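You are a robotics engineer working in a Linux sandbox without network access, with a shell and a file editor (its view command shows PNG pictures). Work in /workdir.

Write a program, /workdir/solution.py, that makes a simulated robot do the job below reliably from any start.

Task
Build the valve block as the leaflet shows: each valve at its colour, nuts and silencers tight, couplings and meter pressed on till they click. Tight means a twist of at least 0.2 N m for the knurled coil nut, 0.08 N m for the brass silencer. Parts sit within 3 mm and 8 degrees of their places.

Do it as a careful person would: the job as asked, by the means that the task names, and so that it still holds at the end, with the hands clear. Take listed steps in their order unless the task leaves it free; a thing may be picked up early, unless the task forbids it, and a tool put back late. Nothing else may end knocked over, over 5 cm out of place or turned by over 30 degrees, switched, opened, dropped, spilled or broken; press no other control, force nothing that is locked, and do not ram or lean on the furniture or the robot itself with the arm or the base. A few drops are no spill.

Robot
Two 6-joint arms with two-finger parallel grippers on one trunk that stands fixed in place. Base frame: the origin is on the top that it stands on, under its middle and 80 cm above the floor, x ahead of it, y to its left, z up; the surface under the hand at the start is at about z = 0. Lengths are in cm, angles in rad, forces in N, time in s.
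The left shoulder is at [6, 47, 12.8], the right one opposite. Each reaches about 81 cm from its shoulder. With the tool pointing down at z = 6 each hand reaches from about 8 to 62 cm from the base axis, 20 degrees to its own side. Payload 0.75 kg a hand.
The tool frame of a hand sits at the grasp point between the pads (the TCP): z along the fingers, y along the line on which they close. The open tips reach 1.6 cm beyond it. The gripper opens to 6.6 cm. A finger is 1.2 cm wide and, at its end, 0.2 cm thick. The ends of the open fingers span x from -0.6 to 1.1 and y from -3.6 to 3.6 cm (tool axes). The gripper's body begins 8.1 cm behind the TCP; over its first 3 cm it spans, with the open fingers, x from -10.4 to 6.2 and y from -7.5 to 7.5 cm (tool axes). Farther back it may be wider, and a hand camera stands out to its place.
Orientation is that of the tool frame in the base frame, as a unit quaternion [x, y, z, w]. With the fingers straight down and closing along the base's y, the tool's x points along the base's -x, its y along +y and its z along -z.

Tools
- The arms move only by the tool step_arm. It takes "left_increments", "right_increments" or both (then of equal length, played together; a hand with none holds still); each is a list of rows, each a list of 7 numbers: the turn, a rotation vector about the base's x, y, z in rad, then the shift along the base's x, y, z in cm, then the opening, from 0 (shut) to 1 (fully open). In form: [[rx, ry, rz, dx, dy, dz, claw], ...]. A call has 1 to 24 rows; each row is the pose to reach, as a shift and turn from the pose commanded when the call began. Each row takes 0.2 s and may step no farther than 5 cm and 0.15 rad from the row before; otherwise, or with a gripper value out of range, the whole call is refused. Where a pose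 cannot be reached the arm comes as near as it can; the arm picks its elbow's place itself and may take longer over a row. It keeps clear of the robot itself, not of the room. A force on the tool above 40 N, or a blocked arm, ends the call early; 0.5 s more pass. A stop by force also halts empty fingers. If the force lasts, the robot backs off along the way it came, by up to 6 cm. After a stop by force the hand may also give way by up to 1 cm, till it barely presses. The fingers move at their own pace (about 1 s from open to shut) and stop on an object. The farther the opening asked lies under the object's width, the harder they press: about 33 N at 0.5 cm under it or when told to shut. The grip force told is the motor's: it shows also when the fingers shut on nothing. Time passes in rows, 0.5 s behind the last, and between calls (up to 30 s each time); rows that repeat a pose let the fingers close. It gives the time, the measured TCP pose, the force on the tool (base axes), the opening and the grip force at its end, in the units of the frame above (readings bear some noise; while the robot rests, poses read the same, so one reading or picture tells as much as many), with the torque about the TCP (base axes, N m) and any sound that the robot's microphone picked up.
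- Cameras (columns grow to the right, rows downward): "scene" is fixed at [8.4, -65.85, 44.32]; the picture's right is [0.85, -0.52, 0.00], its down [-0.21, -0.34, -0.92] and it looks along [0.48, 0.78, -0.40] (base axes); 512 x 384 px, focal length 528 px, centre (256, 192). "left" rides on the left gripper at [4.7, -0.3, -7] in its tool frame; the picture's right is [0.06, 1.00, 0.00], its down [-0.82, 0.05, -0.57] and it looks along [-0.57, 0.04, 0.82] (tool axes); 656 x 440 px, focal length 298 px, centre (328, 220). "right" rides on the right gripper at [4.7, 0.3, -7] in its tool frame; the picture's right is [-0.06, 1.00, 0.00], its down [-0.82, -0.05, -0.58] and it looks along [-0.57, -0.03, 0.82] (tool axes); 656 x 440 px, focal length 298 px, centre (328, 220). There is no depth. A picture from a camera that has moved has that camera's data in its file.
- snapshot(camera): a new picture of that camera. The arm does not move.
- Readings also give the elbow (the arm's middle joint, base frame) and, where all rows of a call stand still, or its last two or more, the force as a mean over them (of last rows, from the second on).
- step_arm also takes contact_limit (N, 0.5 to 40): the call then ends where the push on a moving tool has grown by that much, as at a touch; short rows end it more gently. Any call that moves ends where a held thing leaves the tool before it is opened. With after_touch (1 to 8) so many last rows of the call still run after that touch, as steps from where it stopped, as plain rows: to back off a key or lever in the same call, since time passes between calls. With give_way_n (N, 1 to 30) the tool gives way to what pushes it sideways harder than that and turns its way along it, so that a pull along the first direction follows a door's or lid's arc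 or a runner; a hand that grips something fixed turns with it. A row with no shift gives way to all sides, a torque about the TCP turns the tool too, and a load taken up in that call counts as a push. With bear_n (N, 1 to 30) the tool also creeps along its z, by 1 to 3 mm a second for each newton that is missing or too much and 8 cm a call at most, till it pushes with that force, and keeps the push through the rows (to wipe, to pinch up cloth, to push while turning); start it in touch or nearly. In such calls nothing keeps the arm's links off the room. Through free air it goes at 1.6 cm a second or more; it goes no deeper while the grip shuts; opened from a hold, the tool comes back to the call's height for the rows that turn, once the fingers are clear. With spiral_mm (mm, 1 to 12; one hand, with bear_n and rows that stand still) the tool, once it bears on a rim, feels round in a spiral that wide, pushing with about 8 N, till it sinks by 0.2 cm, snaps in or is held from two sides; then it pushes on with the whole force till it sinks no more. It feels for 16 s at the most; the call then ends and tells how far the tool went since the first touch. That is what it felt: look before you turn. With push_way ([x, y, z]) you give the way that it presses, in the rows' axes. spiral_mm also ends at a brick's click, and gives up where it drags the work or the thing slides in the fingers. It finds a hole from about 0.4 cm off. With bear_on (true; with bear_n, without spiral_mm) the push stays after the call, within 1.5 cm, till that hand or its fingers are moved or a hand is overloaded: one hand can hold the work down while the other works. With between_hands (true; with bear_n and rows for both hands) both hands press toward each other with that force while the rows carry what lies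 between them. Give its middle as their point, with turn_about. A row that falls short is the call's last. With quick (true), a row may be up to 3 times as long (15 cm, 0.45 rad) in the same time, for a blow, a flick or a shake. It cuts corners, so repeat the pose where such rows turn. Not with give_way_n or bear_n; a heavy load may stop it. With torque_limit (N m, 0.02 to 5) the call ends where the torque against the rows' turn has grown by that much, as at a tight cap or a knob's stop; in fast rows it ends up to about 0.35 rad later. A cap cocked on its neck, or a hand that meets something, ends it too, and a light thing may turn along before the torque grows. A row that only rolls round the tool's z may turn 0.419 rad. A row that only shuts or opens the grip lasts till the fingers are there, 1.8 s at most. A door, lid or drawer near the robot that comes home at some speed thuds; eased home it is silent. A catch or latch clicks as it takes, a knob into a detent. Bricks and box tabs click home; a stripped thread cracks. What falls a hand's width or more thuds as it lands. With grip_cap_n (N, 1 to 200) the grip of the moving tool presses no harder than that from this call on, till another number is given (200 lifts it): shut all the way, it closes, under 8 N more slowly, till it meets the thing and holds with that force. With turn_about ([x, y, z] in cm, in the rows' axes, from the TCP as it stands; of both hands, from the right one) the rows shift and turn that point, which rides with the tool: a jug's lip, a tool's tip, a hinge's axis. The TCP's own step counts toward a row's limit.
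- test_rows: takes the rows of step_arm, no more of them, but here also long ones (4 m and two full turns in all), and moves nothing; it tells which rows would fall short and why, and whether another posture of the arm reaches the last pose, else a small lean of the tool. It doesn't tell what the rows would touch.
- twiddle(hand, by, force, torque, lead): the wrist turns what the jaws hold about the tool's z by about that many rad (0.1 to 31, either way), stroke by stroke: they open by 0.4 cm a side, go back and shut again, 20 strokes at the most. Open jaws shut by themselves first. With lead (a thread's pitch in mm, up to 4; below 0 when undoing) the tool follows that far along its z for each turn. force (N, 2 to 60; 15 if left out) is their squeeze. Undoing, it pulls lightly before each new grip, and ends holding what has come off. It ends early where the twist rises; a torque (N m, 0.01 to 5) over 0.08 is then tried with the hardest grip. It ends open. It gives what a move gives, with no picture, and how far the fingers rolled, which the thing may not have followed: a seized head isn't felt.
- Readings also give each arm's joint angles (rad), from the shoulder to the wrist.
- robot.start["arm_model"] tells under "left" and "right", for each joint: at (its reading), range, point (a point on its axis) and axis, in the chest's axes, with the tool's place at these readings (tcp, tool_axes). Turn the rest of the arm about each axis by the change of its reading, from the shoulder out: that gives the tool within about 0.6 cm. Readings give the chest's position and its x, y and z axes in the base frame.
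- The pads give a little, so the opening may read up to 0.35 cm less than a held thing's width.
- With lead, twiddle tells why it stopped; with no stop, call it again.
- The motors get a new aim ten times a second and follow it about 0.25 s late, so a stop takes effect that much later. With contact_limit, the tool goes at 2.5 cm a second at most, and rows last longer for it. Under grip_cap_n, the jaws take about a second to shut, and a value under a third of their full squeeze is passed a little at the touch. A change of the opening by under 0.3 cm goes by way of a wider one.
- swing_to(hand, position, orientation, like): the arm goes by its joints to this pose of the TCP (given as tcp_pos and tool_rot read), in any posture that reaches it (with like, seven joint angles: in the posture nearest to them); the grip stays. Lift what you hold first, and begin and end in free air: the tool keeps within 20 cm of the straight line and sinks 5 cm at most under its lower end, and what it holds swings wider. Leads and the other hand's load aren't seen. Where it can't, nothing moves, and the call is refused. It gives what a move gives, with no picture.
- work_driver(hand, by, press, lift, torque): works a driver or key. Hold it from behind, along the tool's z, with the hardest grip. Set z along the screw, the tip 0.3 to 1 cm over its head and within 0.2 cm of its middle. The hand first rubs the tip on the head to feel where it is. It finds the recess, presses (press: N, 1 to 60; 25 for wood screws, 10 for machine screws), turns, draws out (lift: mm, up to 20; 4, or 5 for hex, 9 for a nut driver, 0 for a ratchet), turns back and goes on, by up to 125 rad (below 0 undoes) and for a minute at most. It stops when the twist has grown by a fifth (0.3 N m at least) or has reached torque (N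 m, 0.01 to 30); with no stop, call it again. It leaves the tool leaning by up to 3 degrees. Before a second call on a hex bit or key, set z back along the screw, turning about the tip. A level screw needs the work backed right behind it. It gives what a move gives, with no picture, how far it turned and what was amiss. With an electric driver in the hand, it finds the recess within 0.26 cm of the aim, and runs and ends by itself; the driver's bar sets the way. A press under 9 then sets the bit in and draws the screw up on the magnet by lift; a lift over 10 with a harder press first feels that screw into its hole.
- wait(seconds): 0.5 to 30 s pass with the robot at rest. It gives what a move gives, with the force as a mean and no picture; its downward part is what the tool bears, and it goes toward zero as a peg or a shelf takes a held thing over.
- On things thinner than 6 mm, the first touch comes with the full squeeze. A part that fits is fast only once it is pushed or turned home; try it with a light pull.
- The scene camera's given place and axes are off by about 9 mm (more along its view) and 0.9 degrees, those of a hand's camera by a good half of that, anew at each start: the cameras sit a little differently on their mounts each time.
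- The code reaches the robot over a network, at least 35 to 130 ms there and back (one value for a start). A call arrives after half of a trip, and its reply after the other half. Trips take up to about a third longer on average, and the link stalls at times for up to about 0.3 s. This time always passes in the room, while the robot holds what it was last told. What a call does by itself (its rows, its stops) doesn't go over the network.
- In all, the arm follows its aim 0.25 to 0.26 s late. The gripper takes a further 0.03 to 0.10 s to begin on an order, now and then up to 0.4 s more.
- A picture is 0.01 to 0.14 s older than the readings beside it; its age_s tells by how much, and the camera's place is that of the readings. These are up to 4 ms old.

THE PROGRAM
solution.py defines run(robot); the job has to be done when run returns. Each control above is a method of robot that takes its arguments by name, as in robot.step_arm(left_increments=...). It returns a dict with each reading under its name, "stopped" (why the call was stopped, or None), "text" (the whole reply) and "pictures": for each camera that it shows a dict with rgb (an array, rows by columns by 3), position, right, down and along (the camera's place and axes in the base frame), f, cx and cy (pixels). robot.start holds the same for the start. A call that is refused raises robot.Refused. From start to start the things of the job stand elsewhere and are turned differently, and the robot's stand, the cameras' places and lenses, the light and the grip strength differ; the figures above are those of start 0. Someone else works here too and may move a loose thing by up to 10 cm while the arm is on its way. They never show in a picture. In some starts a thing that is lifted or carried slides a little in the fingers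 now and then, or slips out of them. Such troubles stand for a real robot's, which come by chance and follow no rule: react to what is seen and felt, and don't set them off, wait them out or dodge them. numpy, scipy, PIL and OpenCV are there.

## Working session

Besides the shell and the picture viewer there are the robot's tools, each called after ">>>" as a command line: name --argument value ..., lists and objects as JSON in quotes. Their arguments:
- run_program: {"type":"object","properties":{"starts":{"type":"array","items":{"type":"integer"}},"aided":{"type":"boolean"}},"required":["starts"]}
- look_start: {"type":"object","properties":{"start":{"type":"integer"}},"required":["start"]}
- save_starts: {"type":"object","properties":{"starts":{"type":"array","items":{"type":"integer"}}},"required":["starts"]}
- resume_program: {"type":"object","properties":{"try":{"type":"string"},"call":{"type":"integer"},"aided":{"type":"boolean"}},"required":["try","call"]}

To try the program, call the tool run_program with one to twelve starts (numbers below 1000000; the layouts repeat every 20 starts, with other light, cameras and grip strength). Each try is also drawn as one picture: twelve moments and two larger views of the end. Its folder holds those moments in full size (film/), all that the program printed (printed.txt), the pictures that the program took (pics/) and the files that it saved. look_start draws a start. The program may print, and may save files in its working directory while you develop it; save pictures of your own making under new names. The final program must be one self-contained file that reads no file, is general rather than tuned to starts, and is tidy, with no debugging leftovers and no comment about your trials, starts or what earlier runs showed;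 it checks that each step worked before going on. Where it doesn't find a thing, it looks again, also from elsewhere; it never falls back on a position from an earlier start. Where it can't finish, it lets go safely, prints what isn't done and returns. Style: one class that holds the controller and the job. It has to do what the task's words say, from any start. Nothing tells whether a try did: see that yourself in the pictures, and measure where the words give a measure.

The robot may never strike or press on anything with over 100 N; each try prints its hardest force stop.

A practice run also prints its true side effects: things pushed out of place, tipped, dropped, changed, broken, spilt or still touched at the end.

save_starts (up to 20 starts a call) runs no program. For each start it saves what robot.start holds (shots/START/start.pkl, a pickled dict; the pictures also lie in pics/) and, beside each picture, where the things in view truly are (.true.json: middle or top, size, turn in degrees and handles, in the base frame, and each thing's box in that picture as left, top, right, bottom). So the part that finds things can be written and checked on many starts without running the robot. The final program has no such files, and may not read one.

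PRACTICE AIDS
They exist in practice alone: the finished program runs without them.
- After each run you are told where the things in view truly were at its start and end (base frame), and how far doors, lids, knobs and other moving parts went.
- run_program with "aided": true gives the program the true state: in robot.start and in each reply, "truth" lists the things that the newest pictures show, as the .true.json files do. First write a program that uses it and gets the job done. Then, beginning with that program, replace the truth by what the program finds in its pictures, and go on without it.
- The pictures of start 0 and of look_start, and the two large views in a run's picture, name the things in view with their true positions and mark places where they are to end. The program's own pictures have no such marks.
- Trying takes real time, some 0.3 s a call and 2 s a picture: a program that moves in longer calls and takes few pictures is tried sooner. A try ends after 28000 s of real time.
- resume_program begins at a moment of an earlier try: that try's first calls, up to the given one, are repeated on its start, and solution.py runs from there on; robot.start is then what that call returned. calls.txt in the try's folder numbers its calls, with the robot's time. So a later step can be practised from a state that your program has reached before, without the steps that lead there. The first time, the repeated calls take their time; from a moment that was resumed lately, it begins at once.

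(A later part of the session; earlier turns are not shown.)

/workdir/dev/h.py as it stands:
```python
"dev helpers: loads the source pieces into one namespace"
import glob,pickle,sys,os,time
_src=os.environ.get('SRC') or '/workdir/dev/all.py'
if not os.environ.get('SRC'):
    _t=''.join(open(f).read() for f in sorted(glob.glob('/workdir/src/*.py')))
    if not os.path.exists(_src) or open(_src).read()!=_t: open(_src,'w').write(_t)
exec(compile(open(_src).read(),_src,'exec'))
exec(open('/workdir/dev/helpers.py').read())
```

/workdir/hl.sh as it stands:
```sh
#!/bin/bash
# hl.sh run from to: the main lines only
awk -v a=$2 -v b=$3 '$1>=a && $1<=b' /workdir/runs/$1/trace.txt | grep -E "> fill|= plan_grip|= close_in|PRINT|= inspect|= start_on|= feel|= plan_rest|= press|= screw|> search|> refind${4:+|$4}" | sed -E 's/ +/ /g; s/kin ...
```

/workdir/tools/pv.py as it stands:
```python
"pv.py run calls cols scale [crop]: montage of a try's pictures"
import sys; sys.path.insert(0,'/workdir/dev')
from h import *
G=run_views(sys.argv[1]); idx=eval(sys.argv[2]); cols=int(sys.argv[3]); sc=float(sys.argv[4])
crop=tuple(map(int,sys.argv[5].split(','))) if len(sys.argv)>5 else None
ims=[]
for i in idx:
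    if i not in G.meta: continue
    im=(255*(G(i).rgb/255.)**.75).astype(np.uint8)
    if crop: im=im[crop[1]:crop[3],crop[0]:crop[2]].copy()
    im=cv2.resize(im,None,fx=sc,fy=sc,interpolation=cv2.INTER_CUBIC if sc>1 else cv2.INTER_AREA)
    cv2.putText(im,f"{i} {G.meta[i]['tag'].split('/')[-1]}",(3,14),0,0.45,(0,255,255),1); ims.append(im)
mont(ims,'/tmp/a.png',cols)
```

```bash
cd /workdir; ./hl.sh 020_start517 305 356 "= sight_part" | cut -c1-150; python tools/pv.py 020_start517 "[328,335,345,348]" 2 0.9
```

```text
 311 431.6 = close_in {yellow valve pose=<0.32 0.00 2.51 y0 t0.0> w3.09} 
 312 433.3 = plan_rest <-8.59 13.87 -2.20 y0 t0.0> 
 319 445.3 = plan_grip {cost=0.72 right grip=<0.30 0.00 2.45 y0 t0.0> direct=True w3.20 room=1.29} 
 322 452.3 = sight_part {pose=<-9.00 14.95 0.02 y89 t83.4> score=0.70 count=123.00 level=-2.20 inverted=0 merit=0.70} 
 322 452.3 = plan_grip {cost=8.97 left grip=<0.84 -0.00 2.07 y180 t110.0> direct=False w3.20 room=0.15} 
 325 460.9 = sight_part {pose=<-8.37 14.28 -1.97 y1 t7.8> score=0.74 count=152.10 level=-2.20 inverted=0 merit=0.74} 
 325 460.9 = plan_grip {cost=0.81 right grip=<0.30 0.00 2.45 y0 t0.0> direct=True w3.20 room=1.21} 
 328 469.1 = sight_part {pose=<-8.96 15.22 0.11 y88 t89.7> score=0.74 count=125.00 level=-2.20 inverted=0 merit=0.74} 
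 328 469.1 = plan_grip {cost=10.09 left grip=<0.93 -0.00 1.92 y180 t100.0> direct=False w3.20 room=0.02} 
 340 485.3 PRINT yellow valve: the fingers don't get round it
 342 488.9 = plan_grip {cost=10.23 right grip=<0.96 0.00 1.86 y0 t50.0> direct=False w3.20 room=-0.09} 
 345 497.6 = sight_part {pose=<-8.69 16.54 -1.45 y-3 t81.0> score=0.65 count=135.00 level=-3.10 inverted=0 merit=0.65} 
 345 497.6 = plan_grip {cost=11.48 left grip=<0.00 1.04 1.57 y-90 t80.0> direct=False w4.30 room=0.46} 
 348 507.4 = sight_part {pose=<-8.67 15.13 -2.16 y-4 t2.1> score=0.82 count=143.20 level=-2.20 inverted=0 merit=0.72} 
 348 507.4 = plan_grip {cost=1.09 right grip=<0.30 0.00 2.45 y0 t0.0> direct=True w3.20 room=1.33} 
 351 515.6 = sight_part {pose=<-8.77 14.97 -2.10 y-4 t3.4> score=0.75 count=158.60 level=-2.20 inverted=0 merit=0.75} 
 351 515.6 = plan_grip {cost=1.05 right grip=<0.30 0.00 2.45 y0 t0.0> direct=True w3.20 room=1.33} 
```

View /tmp/a.png

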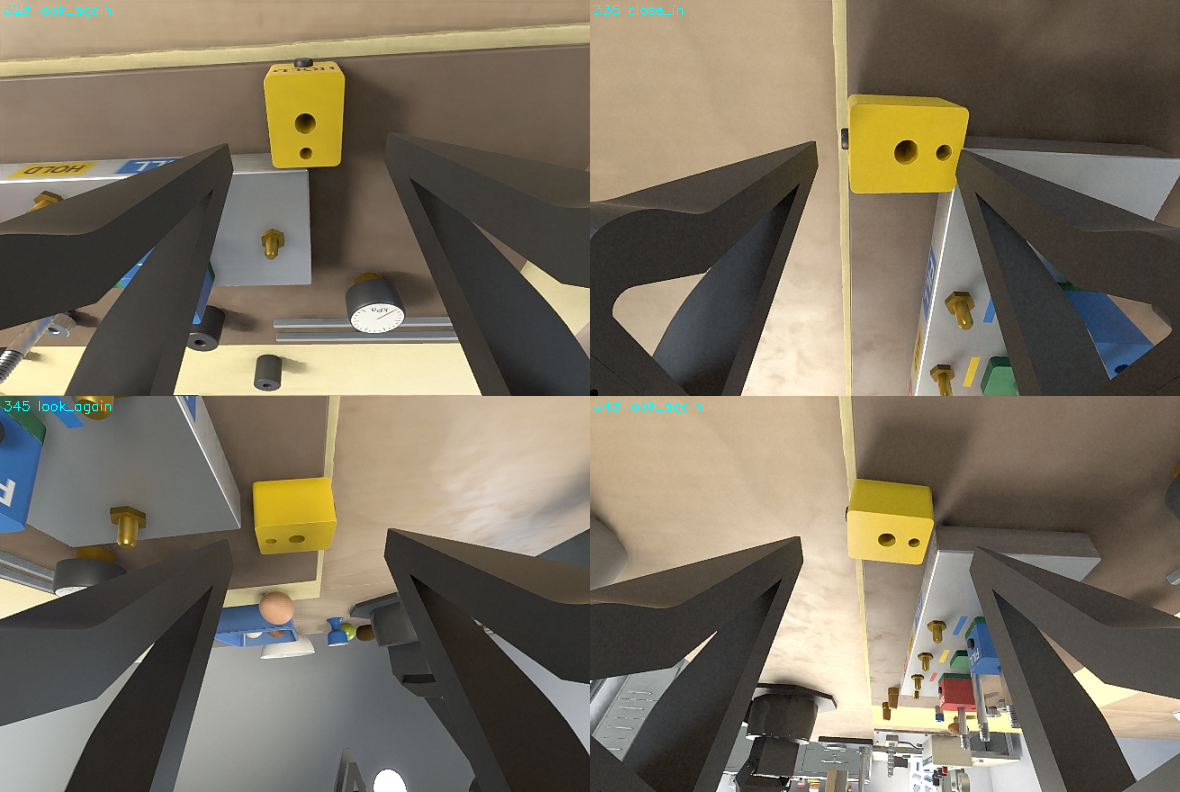

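```bash
cd /workdir; wc -l src/*.py; cat src/a_geo.py src/b_fit.py
```

```text
   69 src/a_geo.py
  168 src/b_fit.py
   70 src/c_arm.py
  142 src/d_models.py
  222 src/e_find.py
  377 src/f_job.py
  254 src/g_stock.py
  405 src/h_work.py
 1707 total
"""Builds the valve block with two soft arms that are guided by their hand cameras.

Lengths are in cm. A pose is a 4x4 matrix, a twist is [turn, shift].
"""
from collections import namedtuple
from contextlib import suppress
from functools import cache
from itertools import product
from types import SimpleNamespace

import cv2
import numpy as np
from numpy.linalg import inv, norm
from scipy.spatial import ConvexHull
from scipy.spatial.transform import Rotation

DEG = np.pi / 180
UP = np.array([0.0, 0.0, 1.0])


# ---------------------------------------------------------------- geometry

def pose(turn=(0, 0, 0), shift=(0, 0, 0)):
    """A pose from a rotation (vector or matrix) and a shift."""
    result = np.eye(4)
    turn = np.array(turn, float)
    result[:3, :3] = turn if turn.ndim == 2 else cv2.Rodrigues(turn)[0]
    result[:3, 3] = shift
    return result


def at(x=0.0, y=0.0, z=0.0, yaw=0.0):
    return pose(UP * yaw, (x, y, z))


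def apply(frame, points):
    return np.asarray(points, float) @ frame[:3, :3].T + frame[:3, 3]


def twist(start, end):
    """The turn and the shift that lead from one pose to another, in their common axes."""
    turn = Rotation.from_matrix(end[:3, :3] @ start[:3, :3].T).as_rotvec()
    return np.r_[turn, end[:3, 3] - start[:3, 3]]


def moved(frame, step):
    return pose(pose(step[:3])[:3, :3] @ frame[:3, :3], frame[:3, 3] + step[3:])


def raised(frame, height):
    return at(z=height) @ frame


def tilt_of(frame):
    return np.arccos(np.clip(frame[2, 2], -1, 1))


def yaw_of(frame):
    return np.arctan2(frame[1, 0] - frame[0, 1], frame[0, 0] + frame[1, 1])


def wrapped(angle):
    return (angle + np.pi) % (2 * np.pi) - np.pi


def pointing(place, yaw=0.0, pitch=0.0, roll=0.0):
    """A tool pose with the fingers down; a positive pitch points them away from the camera."""
    turn = Rotation.from_euler("ZYX", [yaw, -pitch, roll])
    return pose(turn.as_matrix() @ np.diag([-1.0, 1.0, -1.0]), place)


# ---------------------------------------------------------------- outlines in pictures

# A model is a list of convex shapes. A body shows its outline and hides what is behind it,
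# a face shows its rim from the front. The tint is what a shape has more of than its surroundings.
Shape = namedtuple("Shape", "points tint weight planes")
TINTS = {"any": (0, 0, 0), "red": (1, -.7, -.3), "yellow": (.5, .5, -1), "blue": (-1, 0, 1),
         "green": (-.8, 1, -.2), "brass": (.7, .3, -1), "dark": (-.4, -.4, -.4), "light": (.4, .4, .4)}


def body(*layers, tint="any", weight=1.0):
    points = np.vstack(layers)
    return Shape(points, tint, weight, np.unique(ConvexHull(points).equations.round(5), axis=0))


def face(points, tint="any", weight=1.0):
    return Shape(np.array(points, float), tint, weight, None)


def ring(radius, z, x=0.0, y=0.0, corners=28):
    angle = np.arange(corners) * 2 * np.pi / corners
    return np.c_[x + radius * np.cos(angle), y + radius * np.sin(angle), np.full(corners, z)]


def rectangle(x0, x1, y0, y1, z):
    return np.array([[x0, y0, z], [x1, y0, z], [x1, y1, z], [x0, y1, z]], float)


def placed(model, frame, weight=1.0):
    result = []
    for shape in model:
        planes = None if shape.planes is None else shape.planes @ inv(frame)
        result.append(Shape(apply(frame, shape.points), shape.tint, shape.weight * weight, planes))
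    return result


def project(view, points):
    return points[..., :2] / np.maximum(points[..., 2:], 0.3) * view.focal + view.centre


def silhouette(view, model, frame, grow=0):
    """The pixels that a model covers; frame is its pose in the camera's axes."""
    mask = np.zeros(view.image.shape[:2], np.uint8)
    for shape in model:
        points = apply(frame, shape.points)
        if points[:, 2].max() > 1:
            cv2.fillConvexPoly(mask, cv2.convexHull(project(view, points).round().astype(np.int32)), 1)
    return cv2.dilate(mask, np.ones((2 * grow + 1,) * 2)) > 0


def behind(planes, eye, points):
    """Which points a convex body hides from the eye."""
    start = planes[:, :3] @ eye + planes[:, 3] - 0.02
    rate = (points - eye) @ planes[:, :3].T + 1e-12
    enter = np.where(rate < 0, -start / rate, 0).max(1)
    leave = np.where(rate > 0, -start / rate, 1).min(1)
    return (enter < leave) & (enter < 0.993)


def outline(view, model, frame, hidden=None):
    """Points on a model's visible edges, with their normals in the picture, tints and weights."""
    eye = inv(frame)[:3, 3]
    rows = [np.zeros((0, 10))]
    for index, shape in enumerate(model):
        corners = shape.points
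        seen = apply(frame, corners)
        if shape.weight == 0 or seen[:, 2].min() < 1:
            continue
        if shape.planes is None:
            normal = np.cross(corners[1] - corners[0], corners[2] - corners[1])
            if normal @ (eye - corners[0]) < 0.15 * norm(normal) * norm(eye - corners[0]):
                continue
        pixels = project(view, seen)
        first = cv2.convexHull(pixels.astype(np.float32), returnPoints=False).ravel()
        second = np.roll(first, -1)
        lengths = norm(pixels[second] - pixels[first], axis=1)
        ends = np.r_[0, np.cumsum(lengths)]
        along = np.arange(1.5, ends[-1], max(3, ends[-1] / 250))
        side = np.searchsorted(ends, along) - 1
        a, b = first[side], second[side]
        share = (along - ends[side]) / lengths[side]
        share = share * seen[a, 2] / (share * seen[a, 2] + (1 - share) * seen[b, 2])
        points = corners[a] + share[:, None] * (corners[b] - corners[a])
        normals = (pixels[b] - pixels[a])[:, ::-1] * [1, -1] / lengths[side, None]
        normals *= np.sign(np.sum(normals * (pixels[a] - pixels.mean(0)), 1))[:, None]
        rows.append(np.c_[points, normals, np.tile([*TINTS[shape.tint], shape.weight, index], (len(a), 1))])
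    rows = np.vstack(rows)
    pixels = project(view, apply(frame, rows[:, :3])).round().astype(int)
    inside = np.all((pixels > 3) & (pixels < np.array(view.image.shape[1::-1]) - 4), 1)
    if hidden is not None:
        inside[inside] = ~hidden[pixels[inside, 1], pixels[inside, 0]]
    rows = rows[inside]
    for index, shape in enumerate(model):
        if shape.planes is not None:
            rows = rows[~behind(shape.planes, eye, rows[:, :3]) | (rows[:, 9] == index)]
    return SimpleNamespace(points=rows[:, :3], normals=rows[:, 3:5], tints=rows[:, 5:8],
                           weights=rows[:, 8], shapes=rows[:, 9].astype(int))


def edge_strength(drops, tints):
    """How well the drops in colour from inside to outside suit each edge's tint."""
    return np.where(tints.any(1)[:, None], np.einsum("nsc,nc->ns", drops, tints),
                    0.6 * np.sqrt(np.einsum("nsc,nsc->ns", drops, drops)))


def nearest_edges(view, pixels, normals, tints, reach):
    """How far along each normal the best edge lies, and how strong it is."""
    steps = np.arange(-reach - 1, reach + 1.01, 0.5)
    profile = 0
    for aside in (-1, 0, 1):
        grid = pixels[:, None] + steps[:, None] * normals[:, None] + aside * (normals[:, ::-1] * [1, -1])[:, None]
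        profile = profile + cv2.remap(view.image, grid.astype(np.float32), None, cv2.INTER_LINEAR,
                                      borderMode=cv2.BORDER_REPLICATE) / 3
    drop, steps = profile[:, :-2] - profile[:, 2:], steps[1:-1]
    strength = edge_strength(drop, tints)
    middle = strength[:, 1:-1]
    merit = np.where((middle >= strength[:, 2:]) & (middle > strength[:, :-2]),
                     middle * np.exp(-0.8 * (steps[1:-1] / reach) ** 2), -1)
    best, every = merit.argmax(1) + 1, np.arange(len(pixels))
    before, peak, after = (strength[every, best + k] for k in (-1, 0, 1))
    shift = np.clip(0.5 * (before - after) / np.minimum(before - 2 * peak + after, -1e-6), -0.5, 0.5)
    return steps[best] + 0.5 * shift, np.where(merit.max(1) > 0, peak, 0)


def fit(sights, model, guess, spread, reaches=(10, 6, 4, 3, 2), start=None, axes=np.eye(4)):
    """Moves a model till its edges lie on those of the pictures.

    A sight is (view, pose of the guess's parent frame in the camera, mask of hidden pixels).
    The spread says how far the pose may lie from the guess, as a twist in axes that ride with the model.
    """
    frame = guess if start is None else start
    scaled = np.kron(np.eye(2), axes[:3, :3].T)
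    scaled[3:, :3] = axes[:3, :3].T @ np.cross(np.eye(3), axes[:3, 3]).T
    scaled /= np.array(spread)[:, None]
    prior = scaled.T @ scaled
    result = SimpleNamespace(pose=frame, score=0.0, count=0, information=prior, edges=[])
    for reach in reaches:
        found = []
        for view, parent, hidden in sights:
            edges = outline(view, model, parent @ frame, hidden)
            if len(edges.points):
                pixels = project(view, apply(parent @ frame, edges.points))
                shift, strength = nearest_edges(view, pixels, edges.normals, edges.tints, reach)
                edges.goal = np.sum(pixels * edges.normals, 1) + shift
                edges.sharp = np.clip((strength - 1.5) / 5, 0, 1)
                found.append((view, parent, edges))
        if not found:
            return result
        for step in range(4):
            information, pull = prior.copy(), prior @ twist(np.eye(4), inv(frame) @ guess)
            for view, parent, edges in found:
                seen = apply(parent @ frame, edges.points)
                edges.miss = edges.goal - np.sum(project(view, seen) * edges.normals, 1)
                slope = np.c_[edges.normals, -np.sum(edges.normals * seen[:, :2], 1) / seen[:, 2]]
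                slope = slope * view.focal / seen[:, 2:] @ (parent @ frame)[:3, :3]
                slope = np.c_[np.cross(edges.points, slope), slope]
                trust = edges.weights * edges.sharp / (1 + (edges.miss / max(0.6, reach / (1.5 + step))) ** 2) ** 2
                information += slope.T @ (slope * trust[:, None])
                pull += slope.T @ (trust * edges.miss)
            change = np.linalg.solve(information, pull)
            frame = frame @ pose(change[:3], change[3:])
    result.edges = [edges for _, _, edges in found]
    weights = np.concatenate([edges.weights for edges in result.edges])
    hits = np.concatenate([edges.sharp / (1 + (edges.miss / 1.1) ** 4) for edges in result.edges])
    result.pose, result.information, result.count = frame, information, weights.sum()
    result.score = weights @ hits / (weights.sum() + 5)
    return result
```

```bash
cd /workdir; cat src/c_arm.py src/d_models.py
```

```text
# ---------------------------------------------------------------- arm kinematics

JOINTS = [0, 1, 3, 4, 5, 6]
WRIST = np.array([0.0, 0.0, -20.0])   # in tool axes
REACH, EASY_REACH = 60.1, 58.8   # from the shoulder to the wrist, with the elbow still a little bent


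def arm_of(start, name):
    """The joint axes of an arm, from the robot's own description."""
    model = start["arm_model"][name]
    chest = pose(Rotation.from_matrix(np.transpose(start["chest axes"])).as_matrix(), start["chest position"])
    axes = np.array(model["axis"], float)[JOINTS] @ chest[:3, :3].T
    tool = pose(Rotation.from_matrix(np.transpose(model["tool_axes"])).as_matrix(), model["tcp"])
    return SimpleNamespace(home=np.array(model["at"])[JOINTS], limits=np.array(model["range"])[JOINTS],
                           axes=axes / norm(axes, axis=1)[:, None], tool=chest @ tool,
                           points=apply(chest, np.array(model["point"])[JOINTS]))


def forward(arm, angles):
    """The tool's pose and the twist of the tool for each radian of each joint."""
    frame, axes, points = np.eye(4), [], []
    for axis, point, angle in zip(arm.axes, arm.points, angles - arm.home):
        axes.append(frame[:3, :3] @ axis)
        points.append(apply(frame, point))
        turn = cv2.Rodrigues(axis * angle)[0]
        frame = frame @ pose(turn, point - turn @ point)
    frame = frame @ arm.tool
    return frame, np.c_[axes, np.cross(axes, frame[:3, 3] - points)].T


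def inverse(arm, frame, angles):
    """The joint angles for a pose, nearest to the given ones; None where there are none."""
    for _ in range(40):
        now, jacobian = forward(arm, angles)
        error = twist(now, frame)
        if np.abs(error).max() < 1e-4:
            return angles
        step = np.linalg.lstsq(jacobian, error, rcond=None)[0]
        angles = angles + step * min(1, 0.5 / np.abs(step).max())
    return None


def wrist_offset(arm, tool):
    return apply(tool, WRIST) - arm.points[1]


def stretch(arm, tool):
    return norm(wrist_offset(arm, tool))


def leaned(arm, tool):
    """A pose that is barely out of reach, leant about the finger tips toward the shoulder; any other as it is."""
    wrist, pivot = wrist_offset(arm, tool), at(*apply(tool, 2 * UP))
    axis = np.cross(tool[:3, 2], wrist / norm(wrist))
    angle = (norm(wrist) - REACH + 0.08) / (2 - WRIST[2]) / norm(axis)
    return pivot @ pose(axis / norm(axis) * angle) @ inv(pivot) @ tool if 0 < angle < 3.5 * DEG else tool


def posture(arm, tool):
    """The joint angles for a pose with the elbow up; None where it is out of reach."""
    wrist, home = wrist_offset(arm, tool), wrist_offset(arm, arm.tool)
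    if norm(wrist) > REACH:
        return None
    seed = arm.home.copy()
    seed[0] += np.arctan2(np.cross(home, wrist)[2], home[:2] @ wrist[:2]) * arm.axes[0, 2]
    turned, jacobian = forward(arm, seed)
    seed[5] += twist(turned, tool)[:3] @ jacobian[:3, 5]
    return inverse(arm, tool, seed)


# ---------------------------------------------------------------- the things of the job

TIPS, PADS = 1.55, 1.0   # where the fingers end and where they hold, along the tool's z
FULL_OPENING = 6.6


def corners_of(model):
    return np.vstack([shape.points for shape in model])


def box(x0, x1, y0, y1, z0, z1, **looks):
    return body(rectangle(x0, x1, y0, y1, z0), rectangle(x0, x1, y0, y1, z1), **looks)


def cylinder(radius, z0, z1, x=0.0, y=0.0, corners=28, **looks):
    return body(ring(radius, z0, x, y, corners), ring(radius, z1, x, y, corners), **looks)


def bore(radius, height, x=0.0, tint="dark"):
    """Both mouths of a hole that runs through a part."""
    return [face(ring(radius, height, x), tint), face(ring(radius, 0, x)[::-1], tint)]


def fingers(width):
    """The two fingers in tool axes."""
    wedge = [[0.89, -0.01, 1.53], [-0.1, -0.01, 1.53], [0.89, 0.16, 1.53], [-0.1, 0.16, 1.53],
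             [-2.53, 0.68, -5.07], [2.57, 0.68, -5.07], [2.18, 3.17, -5.07], [-0.73, 3.17, -5.07]]
    knuckle = [ring(0.8, y, 2.27, -4.97, 12)[:, [0, 2, 1]] for y in (0.4, 2.9)]
    root = [[x, y, z] for x, z in ((2.6, -5), (-2.4, -4.6), (2.6, -6), (-2.4, -7)) for y in (0.6, 3.6)]
    return [body((np.array(points) + [0, width / 2, 0]) * [1, side, 1], tint="dark", weight=weight)
            for side in (-1, 1) for points, weight in ((wedge, 1), (np.vstack(knuckle), 0), (root, 0))]


def solid(model, extra=np.zeros((0, 3))):
    """The bodies of a model, merged for measuring gaps."""
    bodies = [shape for shape in model if shape.planes is not None]
    return SimpleNamespace(points=np.vstack([corners_of(bodies), extra]), planes=np.vstack([shape.planes for shape in bodies]),
                           firsts=np.cumsum([0] + [len(shape.planes) for shape in bodies[:-1]]))


@cache
def gripper(width):
    """Fingers, camera and housing as a solid in tool axes."""
    model = fingers(width)
    edges = [np.linspace(wedge.points[:4], wedge.points[[5, 4, 6, 7]], 10).reshape(-1, 3) for wedge in model[::3]]
    edges += [np.linspace((x, -7.5, -8.1), (x, 7.5, -8.1), 8) for x in (-10.4, 6.2)]
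    camera = placed([box(-2.1, 2.1, -2.1, 2.1, -2.3, 0)], pose((0, -35 * DEG, 0), (4.7, 0, -7)))
    return solid(model + camera + [box(-10.4, 6.2, -7.5, 7.5, -11.1, -8.1)], np.vstack(edges))


def gap(moving, frame, fixed):
    """About how far a solid at this pose is from another; below zero where they overlap."""
    def distance(points, other):
        return np.maximum.reduceat(other.planes[:, :3] @ points.T + other.planes[:, 3:], other.firsts).min()

    return min(distance(apply(frame, moving.points), fixed), distance(apply(inv(frame), fixed.points), moving))


def plate(height, tint):
    """The shape that gaskets and valves share; x points to the dowel hole."""
    corners = [(1.7, 1.25), (-1.7, 1.25), (-1.7, -1.25), (1.7, -1.25)]
    rim = np.vstack([ring(0.35, 0, x, y, 16)[np.arange(4 * k, 4 * k + 5) % 16] for k, (x, y) in enumerate(corners)])
    return [body(rim, rim + UP * height, tint=tint), *bore(0.425, height), *bore(0.27, height, 1.36)]


def valve(tint):
    button = body(*(ring(0.4, x, 0.9)[:, ::-1] for x in (-2.05, -2.3)), tint="dark", weight=0.3)
    return plate(2.6, tint) + [button]


def kind_of(name, hue, model, width, tips, steady, torque=0.0, pitch=0.0, **marks):
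    """A kind of part.

    The finger tips hold it at `tips` above its foot. Let go at a tilt of up to `steady` degrees, it drops
    back on its foot. A threaded part has the torque that makes it tight and the pitch of its thread.
    Brass in the hand's shadow has too little colour, so close-ups also try a model that takes any edge.
    """
    corners = corners_of(model)
    marks = {"round": True, "keyed": False, "clicks": False, "spins": (0,), **marks}
    close_ups = [model] + [[shape._replace(tint="any") for shape in model]] * (hue == "brass")
    return SimpleNamespace(name=name, hue=hue, model=model, close_ups=close_ups, width=width, tips=tips, steady=steady * DEG,
                           torque=torque, pitch=pitch, corners=corners, middle=UP * corners[:, 2].max() / 2, solid=solid(model),
                           painted=corners_of([shape for shape in model if shape.tint == hue] or model), **marks)


COLOUR_PLACES = {"blue": 6.0, "red": -6.0, "yellow": 0.0}
GASKET = kind_of("gasket", "green", plate(0.6, "green"), 3.2, -0.15, 50, round=False, keyed=True)
VALVES = {tint: kind_of(tint + " valve", tint, valve(tint), 3.2, 0.9, 35, round=False, keyed=True) for tint in COLOUR_PLACES}
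COIL = kind_of("coil", "grey", [cylinder(1.49, 0.03, 2.57), face(ring(1.47, 2.58), weight=0.3),
                                face(ring(1.47, 0.02)[::-1], weight=0.3), *bore(0.425, 2.58)], 3.0, 0.9, 42)
NUT = kind_of("nut", "grey", [cylinder(1.28, 0.48, 1.44, weight=0.5), cylinder(0.79, 0, 0.48, weight=0.5),
                              face(ring(1.265, 1.45)), face(ring(1.27, 0.48)[::-1], weight=0.3),
                              face(ring(0.76, 0)[::-1], weight=0.5), *bore(0.425, 1.45, tint="any")],
              2.6, 0.45, 42, torque=0.2, pitch=0.125)
COUPLING = kind_of("coupling", "blue", [cylinder(0.79, 1.5, 2.57, tint="blue"), cylinder(0.75, 0, 1.5, weight=0.2),
                                        *bore(0.29, 2.58)], 1.55, 1.0, 20, clicks=True)
SILENCER = kind_of("silencer", "brass", [body(ring(0.83, 0.9), ring(0.635, 2.8), ring(0.54, 2.95), tint="brass"),
                                         cylinder(0.93, 0, 0.9, corners=6, tint="brass"),
                                         face(ring(0.93, 0.9, corners=6), weight=0.3)],
                   1.6, 1.2, 22, torque=0.08, pitch=0.09, spins=(0, 20, 40))
METER = kind_of("meter", "grey", [cylinder(1.98, 1.4, 3.28, tint="dark"), cylinder(0.95, 0, 1.4, tint="brass", weight=0.5),
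                                  face(ring(1.83, 3.29), "light", 2)], 3.95, 1.7, 15, keyed=True, clicks=True)

# The leaflet's steps in their order: the kind, the place of its foot, and the top of the peg that it goes over.
STUD_TOP, DOWEL_TOP, NIPPLE_TOP, PORT_TOP = 7.02, 1.16, 1.42, 0.81
Seat = namedtuple("Seat", "kind place peg")
SEATS = [*(Seat(GASKET, (0, y, 0), STUD_TOP) for y in COLOUR_PLACES.values()),
         *(Seat(VALVES[tint], (0, y, 0.6), STUD_TOP) for tint, y in COLOUR_PLACES.items()),
         *(Seat(COIL, (0, y, 3.2), STUD_TOP) for y in COLOUR_PLACES.values()),
         *(Seat(NUT, (0, y, 5.8), STUD_TOP) for y in COLOUR_PLACES.values()),
         *(Seat(COUPLING, (-4.6, y, 0.3), NIPPLE_TOP) for y in COLOUR_PLACES.values()),
         *(Seat(SILENCER, (x, -11.8, 0), PORT_TOP) for x in (1.1, -4.1)),
         Seat(METER, (-1.5, 11.8, 0.3), NIPPLE_TOP)]

# What parts may rest on, as x0, x1, y0, y1 and the height of the top.
BLOCK, RACK = (-5.98, 2.98, -13.94, 13.94, 0), (9.8, 14.4, 9.5, 29.5, -1.5)
MAT, BOARD, TABLE = (-10.5, 15.5, -30, 30, -2.2), (-11.2, 32, -70, 41, -3.1), (-99, 99, -99, 99, -4.5)
MARK_X = -2.8


def outside(surface, points):
    x, y = np.transpose(points)[:2]
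    return np.max([surface[0] - x, x - surface[1], surface[2] - y, y - surface[3]], 0)


def manifold():
    """The base of the valve block. Its frame, on the top face at the middle stud, is the job's frame."""
    model = [box(*BLOCK, -2.12, weight=0.05), face(rectangle(*BLOCK), weight=0.2)]
    for tint, y in COLOUR_PLACES.items():
        model += [face(rectangle(MARK_X - 0.25, MARK_X + 0.25, y - 1.5, y + 1.5, 0.01), tint),
                  face(rectangle(-1.93, -0.39, y - 2.1, y + 2.1, -6.01)[:, ::-1], tint),
                  body(ring(0.39, 0, 0, y), ring(0.39, STUD_TOP - 0.1, 0, y), ring(0.29, STUD_TOP, 0, y), weight=0.5),
                  cylinder(0.24, 0, DOWEL_TOP, 1.4, y, weight=0.5)]
    for kind, (x, y, _), peg in SEATS:
        if kind.clicks:
            model += [cylinder(0.69, 0, 0.3, x, y, 6, tint="brass"),
                      body(ring(0.32, 0.3, x, y), ring(0.32, 1.21, x, y), ring(0.21, peg, x, y), tint="brass")]
        elif kind is SILENCER:
            model.append(cylinder(0.385, 0, peg, x, y, tint="brass"))
    return model
```

```bash
cd /workdir; cat src/e_find.py
```

```text
# ---------------------------------------------------------------- finding things

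def colour_map(image, tint):
    """How surely each pixel has a colour, from 0 to 1."""
    red, green, blue = np.moveaxis(image / (image.sum(2, keepdims=True) + 30), 2, 0)
    excess = {"red": (red - green - 0.15) / 0.1, "yellow": (np.minimum(red, green) - blue - 0.14) / 0.1,
              "blue": (blue - red - 0.1) / 0.1, "green": (green - red - 0.08) / 0.08}
    return excess[tint].clip(0, 1)


def find_manifold(view, camera, model):
    """Fits the manifold wherever a red, a yellow and a blue patch lie in a row, as its marks do."""
    patches = {}
    for tint in COLOUR_PLACES:
        pixels = (colour_map(view.image, tint) > 0.4) & ~view.hidden
        _, _, sizes, middles = cv2.connectedComponentsWithStats(pixels.astype(np.uint8))
        patches[tint] = middles[(sizes[:, 4] > 20) & (sizes[:, 4] < 2500)]
    guesses = []
    for ends in ((red, blue) for red in patches["red"] for blue in patches["blue"]):
        rays = np.c_[(ends - view.centre) / view.focal, np.ones(2)] @ camera[:3, :3].T
        rays /= -rays[:, 2:]
        row = rays[1] - rays[0]
        middle = camera[:3, 3] + rays.mean(0) * (COLOUR_PLACES["blue"] - COLOUR_PLACES["red"]) / norm(row)
        gaps = norm(patches["yellow"] - project(view, apply(inv(camera), middle)), axis=1)
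        if -2 < middle[2] < 10 and np.any(gaps < 0.12 * norm(ends[1] - ends[0])):
            marks = at(*middle, np.arctan2(row[1], row[0]) - np.pi / 2)
            guesses += [marks @ pose((0, lean, 0)) @ offset
                        for offset in (at(-MARK_X), at(6, 0, 1.1)) for lean in (0, -4 * DEG, 4 * DEG)]
    best, least = None, 0.64
    for guess in guesses:
        found = fit([(view, inv(camera), view.hidden)], model, guess, [0.1] * 3 + [3] * 3, (14, 8, 4, 2))
        if found.score > least and found.count > 200:
            best, least = found.pose, found.score
        if least > 0.75:
            break
    return best


def track_manifold(view, model):
    """Fits the manifold near the place where a view is expected to show it."""
    def from_start(start):
        found = fit([(view, inv(view.camera), view.hidden)], model, start, [1 * DEG] * 3 + [0.5] * 3, (12, 6, 3, 2))
        found.score *= found.count > 120
        return found

    found = from_start(np.eye(4))
    if found.count > 80 and (found.score < 0.64 or norm(found.pose[:2, 3]) > 0.4):
        found = max(found, *(from_start(at(*start)) for start in ring(0.9, 0, corners=8)), key=lambda other: other.score)
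    return found.pose if found.score > 0.55 else None


HUES = {"grey": (0, 0, 0.075), "green": (-0.21, 0.147, 0.16), "red": (0.45, 0.027, 0.25),
        "yellow": (0.092, 0.343, 0.15), "blue": (-0.17, -0.23, 0.22), "brass": (0.15, 0.17, 0.09),
        "bench": (0.058, 0.072, 0.075)}


def in_sight(view, points):
    """The pixels of those points that a view shows."""
    seen = apply(inv(view.camera), points)
    pixels = project(view, seen).round().astype(int)
    pixels = pixels[(seen[:, 2] > 1) & np.all((pixels >= 0) & (pixels < view.image.shape[1::-1]), 1)]
    return pixels[~view.hidden[pixels[:, 1], pixels[:, 0]]]


def colours_at(view, points):
    columns, rows = in_sight(view, points).T
    return view.image[rows, columns]


def likeness(view, hue, pixels):
    """How surely these pixels have a hue, from 0 to 1."""
    colours = cv2.remap(view.image, pixels.astype(np.float32), None, cv2.INTER_LINEAR) / view.hand.white
    shares = -np.diff(colours, axis=2) / (colours.sum(2, keepdims=True) + 15)
    return np.clip(2.2 * (1 - np.hypot(*(shares[..., k] - HUES[hue][k] for k in (0, 1))) / HUES[hue][2]), 0, 1)


def sampled(picture, pixels):
    return cv2.remap(picture.astype(np.float32), pixels, None, cv2.INTER_NEAREST)


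def roughness(view):
    """How surely there are edges round each pixel, from 0 to 1."""
    brightness = np.log(view.image.mean(2) + 20)
    return (np.abs(cv2.Laplacian(cv2.GaussianBlur(brightness, (0, 0), 1), -1)) * 120 - 0.5).clip(0, 1)


def spots(views, kind, scene, middle, size):
    """The places where the views show a patch of a kind's hue and size, best first.

    On the grey top of the manifold, a grey part shows by its edges instead.
    """
    cell, sums, corners = 0.2, 0, kind.painted
    grid = np.dstack(np.meshgrid(*(np.arange(-side / 2, side / 2, cell) + mid for side, mid in zip(size, middle))))
    floor = np.where(outside(BLOCK, grid).T < 0, BLOCK[4], MAT[4]) - 0.3
    grid = np.dstack([grid, floor + (corners[:, 2].max() + corners[:, 2].mean()) / 2]).astype(np.float32)
    for view in views:
        seen = cv2.transform(grid, inv(view.camera)[:3])
        pixels = project(view, seen).astype(np.float32)
        known = [shape for shape in scene if kind.hue in ("grey", shape.tint)]
        clear, sure = ~silhouette(view, known, inv(view.camera), 4), likeness(view, kind.hue, pixels)
        if kind.hue == "grey":
            top = cv2.erode(silhouette(view, scene[1:2], inv(view.camera)).astype(np.uint8), np.ones((9, 9))) > 0
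            top &= ~silhouette(view, scene[2:], inv(view.camera), 5)
            clear, sure = clear | top, np.where(sampled(top, pixels), sampled(roughness(view), pixels), sure)
        weight = sampled(clear & ~view.hidden, pixels) / np.sum(seen ** 2, 2) ** 3
        sums = sums + np.array([sure * weight, weight])
    share = sums[0] / np.maximum(sums[1], 1e-20)
    radius = norm(corners[:, :2], axis=1).max() / cell
    response = cv2.GaussianBlur(share, (0, 0), 0.6 * radius) - cv2.GaussianBlur(share, (0, 0), 1.5 * radius)
    peaks = (response == cv2.dilate(response, np.ones((2 * int(radius) + 1,) * 2))) & (response > 0.22)
    return grid[peaks][np.argsort(-response[peaks])].astype(float)


def attitudes(kind):
    """The turns in which a kind may lie: first the likely ones, then the rest."""
    def turned(count, *tilts):
        return [at(yaw=yaw) @ pose(np.array(tilt) * DEG) for tilt in tilts for yaw in np.arange(count) * 2 * np.pi / count]

    if not kind.round:
        return turned(24, (0, 0, 0)), turned(20, (90, 0, 0), (-90, 0, 0), (0, 90, 0), (0, -90, 0))
    standing = [at(yaw=yaw * DEG) for yaw in kind.spins]
    return standing, turned(8, (0, 22, 0)) + turned(20, (0, 50, 0), (0, 90, 0)) + turned(1, (0, 180, 0))


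def foot_of(kind, frame):
    return apply(frame, kind.corners)[:, 2].min()


def rested(view, kind, frame, level):
    """Slides a part along the line of sight till it rests on a level."""
    ray = apply(frame, kind.middle) - view.camera[:3, 3]
    return at(*ray * (level - foot_of(kind, frame)) / ray[2]) @ frame


def snapped(view, kind, frame, span):
    """Shifts a part across the picture, by up to span, to where it meets the most edges; gives their share too."""
    seen = inv(view.camera) @ frame
    edges = outline(view, kind.model, seen, view.hidden)
    if len(edges.points) < 12:
        return 0.0, frame
    scale = view.focal / apply(seen, kind.middle)[2]
    shifts = np.mgrid[-span:span:11j, -span:span:11j].reshape(2, -1).T
    pixels = project(view, apply(seen, edges.points[::2]))[:, None] + shifts * scale
    inner, outer = (cv2.remap(view.image, (pixels + side * edges.normals[::2, None]).astype(np.float32), None,
                              cv2.INTER_LINEAR, borderMode=cv2.BORDER_REPLICATE) for side in (-1.5, 1.5))
    strength = edge_strength(inner - outer, edges.tints[::2]).clip(0)
    shares = edges.weights[::2] @ (strength / (strength + 12)) / edges.weights[::2].sum()
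    return shares.max(), at(*view.camera[:3, :2] @ shifts[shares.argmax()]) @ frame


def collar_on_top(view, seen):
    """How clearly a nut shows a step on the face that should be its plain top; seen is its pose in the camera."""
    if seen[:3, 2] @ seen[:3, 3] > -0.45 * norm(seen[:3, 3]):
        return 0
    pixels = project(view, apply(seen, [ring(radius, 1.45) for radius in np.linspace(0.65, 1.1, 6)])).astype(np.float32)
    brightness = np.log(cv2.remap(view.image, pixels, None, cv2.INTER_LINEAR).mean(2) + 20)
    return max(0, np.quantile(np.ptp(brightness, axis=0) * sampled(~view.hidden, pixels).all(0), 0.7) - 0.14)


def merit_of(view, kind, found):
    """Rates a fit by its edges, and by the kind's hue lying inside its outline and not round it."""
    seen = inv(view.camera) @ found.pose
    scale = view.focal / apply(seen, kind.middle)[2]
    steps = np.arange(-36, 37) * scale / 10
    pixels = (np.dstack(np.meshgrid(steps, steps)) + project(view, apply(seen, kind.middle))).astype(np.float32)
    patch = SimpleNamespace(image=pixels, focal=view.focal * 10 / scale, centre=(view.centre - pixels[0, 0]) * 10 / scale)
    clear = sampled(~view.hidden, pixels)
    hue = likeness(view, kind.hue, pixels) * clear
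    inside = silhouette(patch, [face(kind.painted)], seen)
    around = silhouette(patch, kind.model, seen, 5) & ~silhouette(patch, kind.model, seen, 1)
    filled = hue[inside].sum() / (clear[inside].sum() + 1)
    spilt = 0.04 if kind.hue == "grey" and found.level == BLOCK[4] else hue[around].sum() / (hue[inside].sum() + 1)
    return found.score * min(1, 0.2 + filled) / (1 + 5 * spilt + 4 * found.inverted)


def fit_resting(view, kind, guess, level, reaches, model=None):
    """Fits a part that rests on a level."""
    guess = rested(view, kind, guess, level)
    found = fit([(view, inv(view.camera), view.hidden)], model or kind.model, guess, [0.06, 0.06, 0.2, 0.3, 0.3, 0.006],
                reaches, axes=pose(guess[:3, :3].T, kind.middle))
    found.level = level
    found.inverted = collar_on_top(view, inv(view.camera) @ found.pose) if kind is NUT else 0
    found.merit = merit_of(view, kind, found)
    return found


def identify(view, kind, spot, levels, thorough=True):
    """The best fit of a kind at a spot. Other attitudes are tried where the upright one leaves doubt."""
    reach = round(view.focal / norm(spot - view.camera[:3, 3]) * 0.15) + 2
    patch = at(z=-(kind.painted[:, 2].max() + kind.painted[:, 2].min()) / 2)

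    def best_of(guesses, span, keep):
        starts = [(*snapped(view, kind, rested(view, kind, guess, level), span), level) for guess, level in guesses]
        starts = sorted(starts, key=lambda start: -start[0])[:keep]
        fits = [fit_resting(view, kind, guess, level, (reach, 3)) for _, guess, level in starts]
        fits += [fit_resting(view, kind, found.pose @ pose((np.pi, 0, 0), UP * 1.92), found.level, (reach, 3))
                 for found in fits if found.inverted > 0.05]
        fits.sort(key=lambda found: -found.merit)
        return max((fit_resting(view, kind, found.pose, found.level, (3, 2)) for found in fits[:3]),
                   key=lambda found: found.merit)

    def polished(best):
        for _ in range(3):
            middle = at(*apply(best.pose, kind.middle))
            nudges = [pose(step * 13 * DEG) for step in np.r_[np.eye(3), -np.eye(3), np.zeros((1, 3))]]
            other = best_of([(middle @ nudge @ inv(middle) @ best.pose, level) for nudge in nudges for level in levels], 0.3, 5)
            if other.merit < best.merit + 0.02:
                break
            best = other
        return best

    likely, unlikely = ([(at(*spot) @ turn @ patch, level) for turn in turns for level in levels] for turns in attitudes(kind))
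    best = best_of(likely, 0.45, 6)
    if thorough and best.merit < 0.85:
        best = polished(best)
    if thorough and best.merit < 0.7:
        other = polished(best_of(unlikely, 0.6, 12))
        if other.merit > best.merit + 0.04:
            best = other
    return best
```

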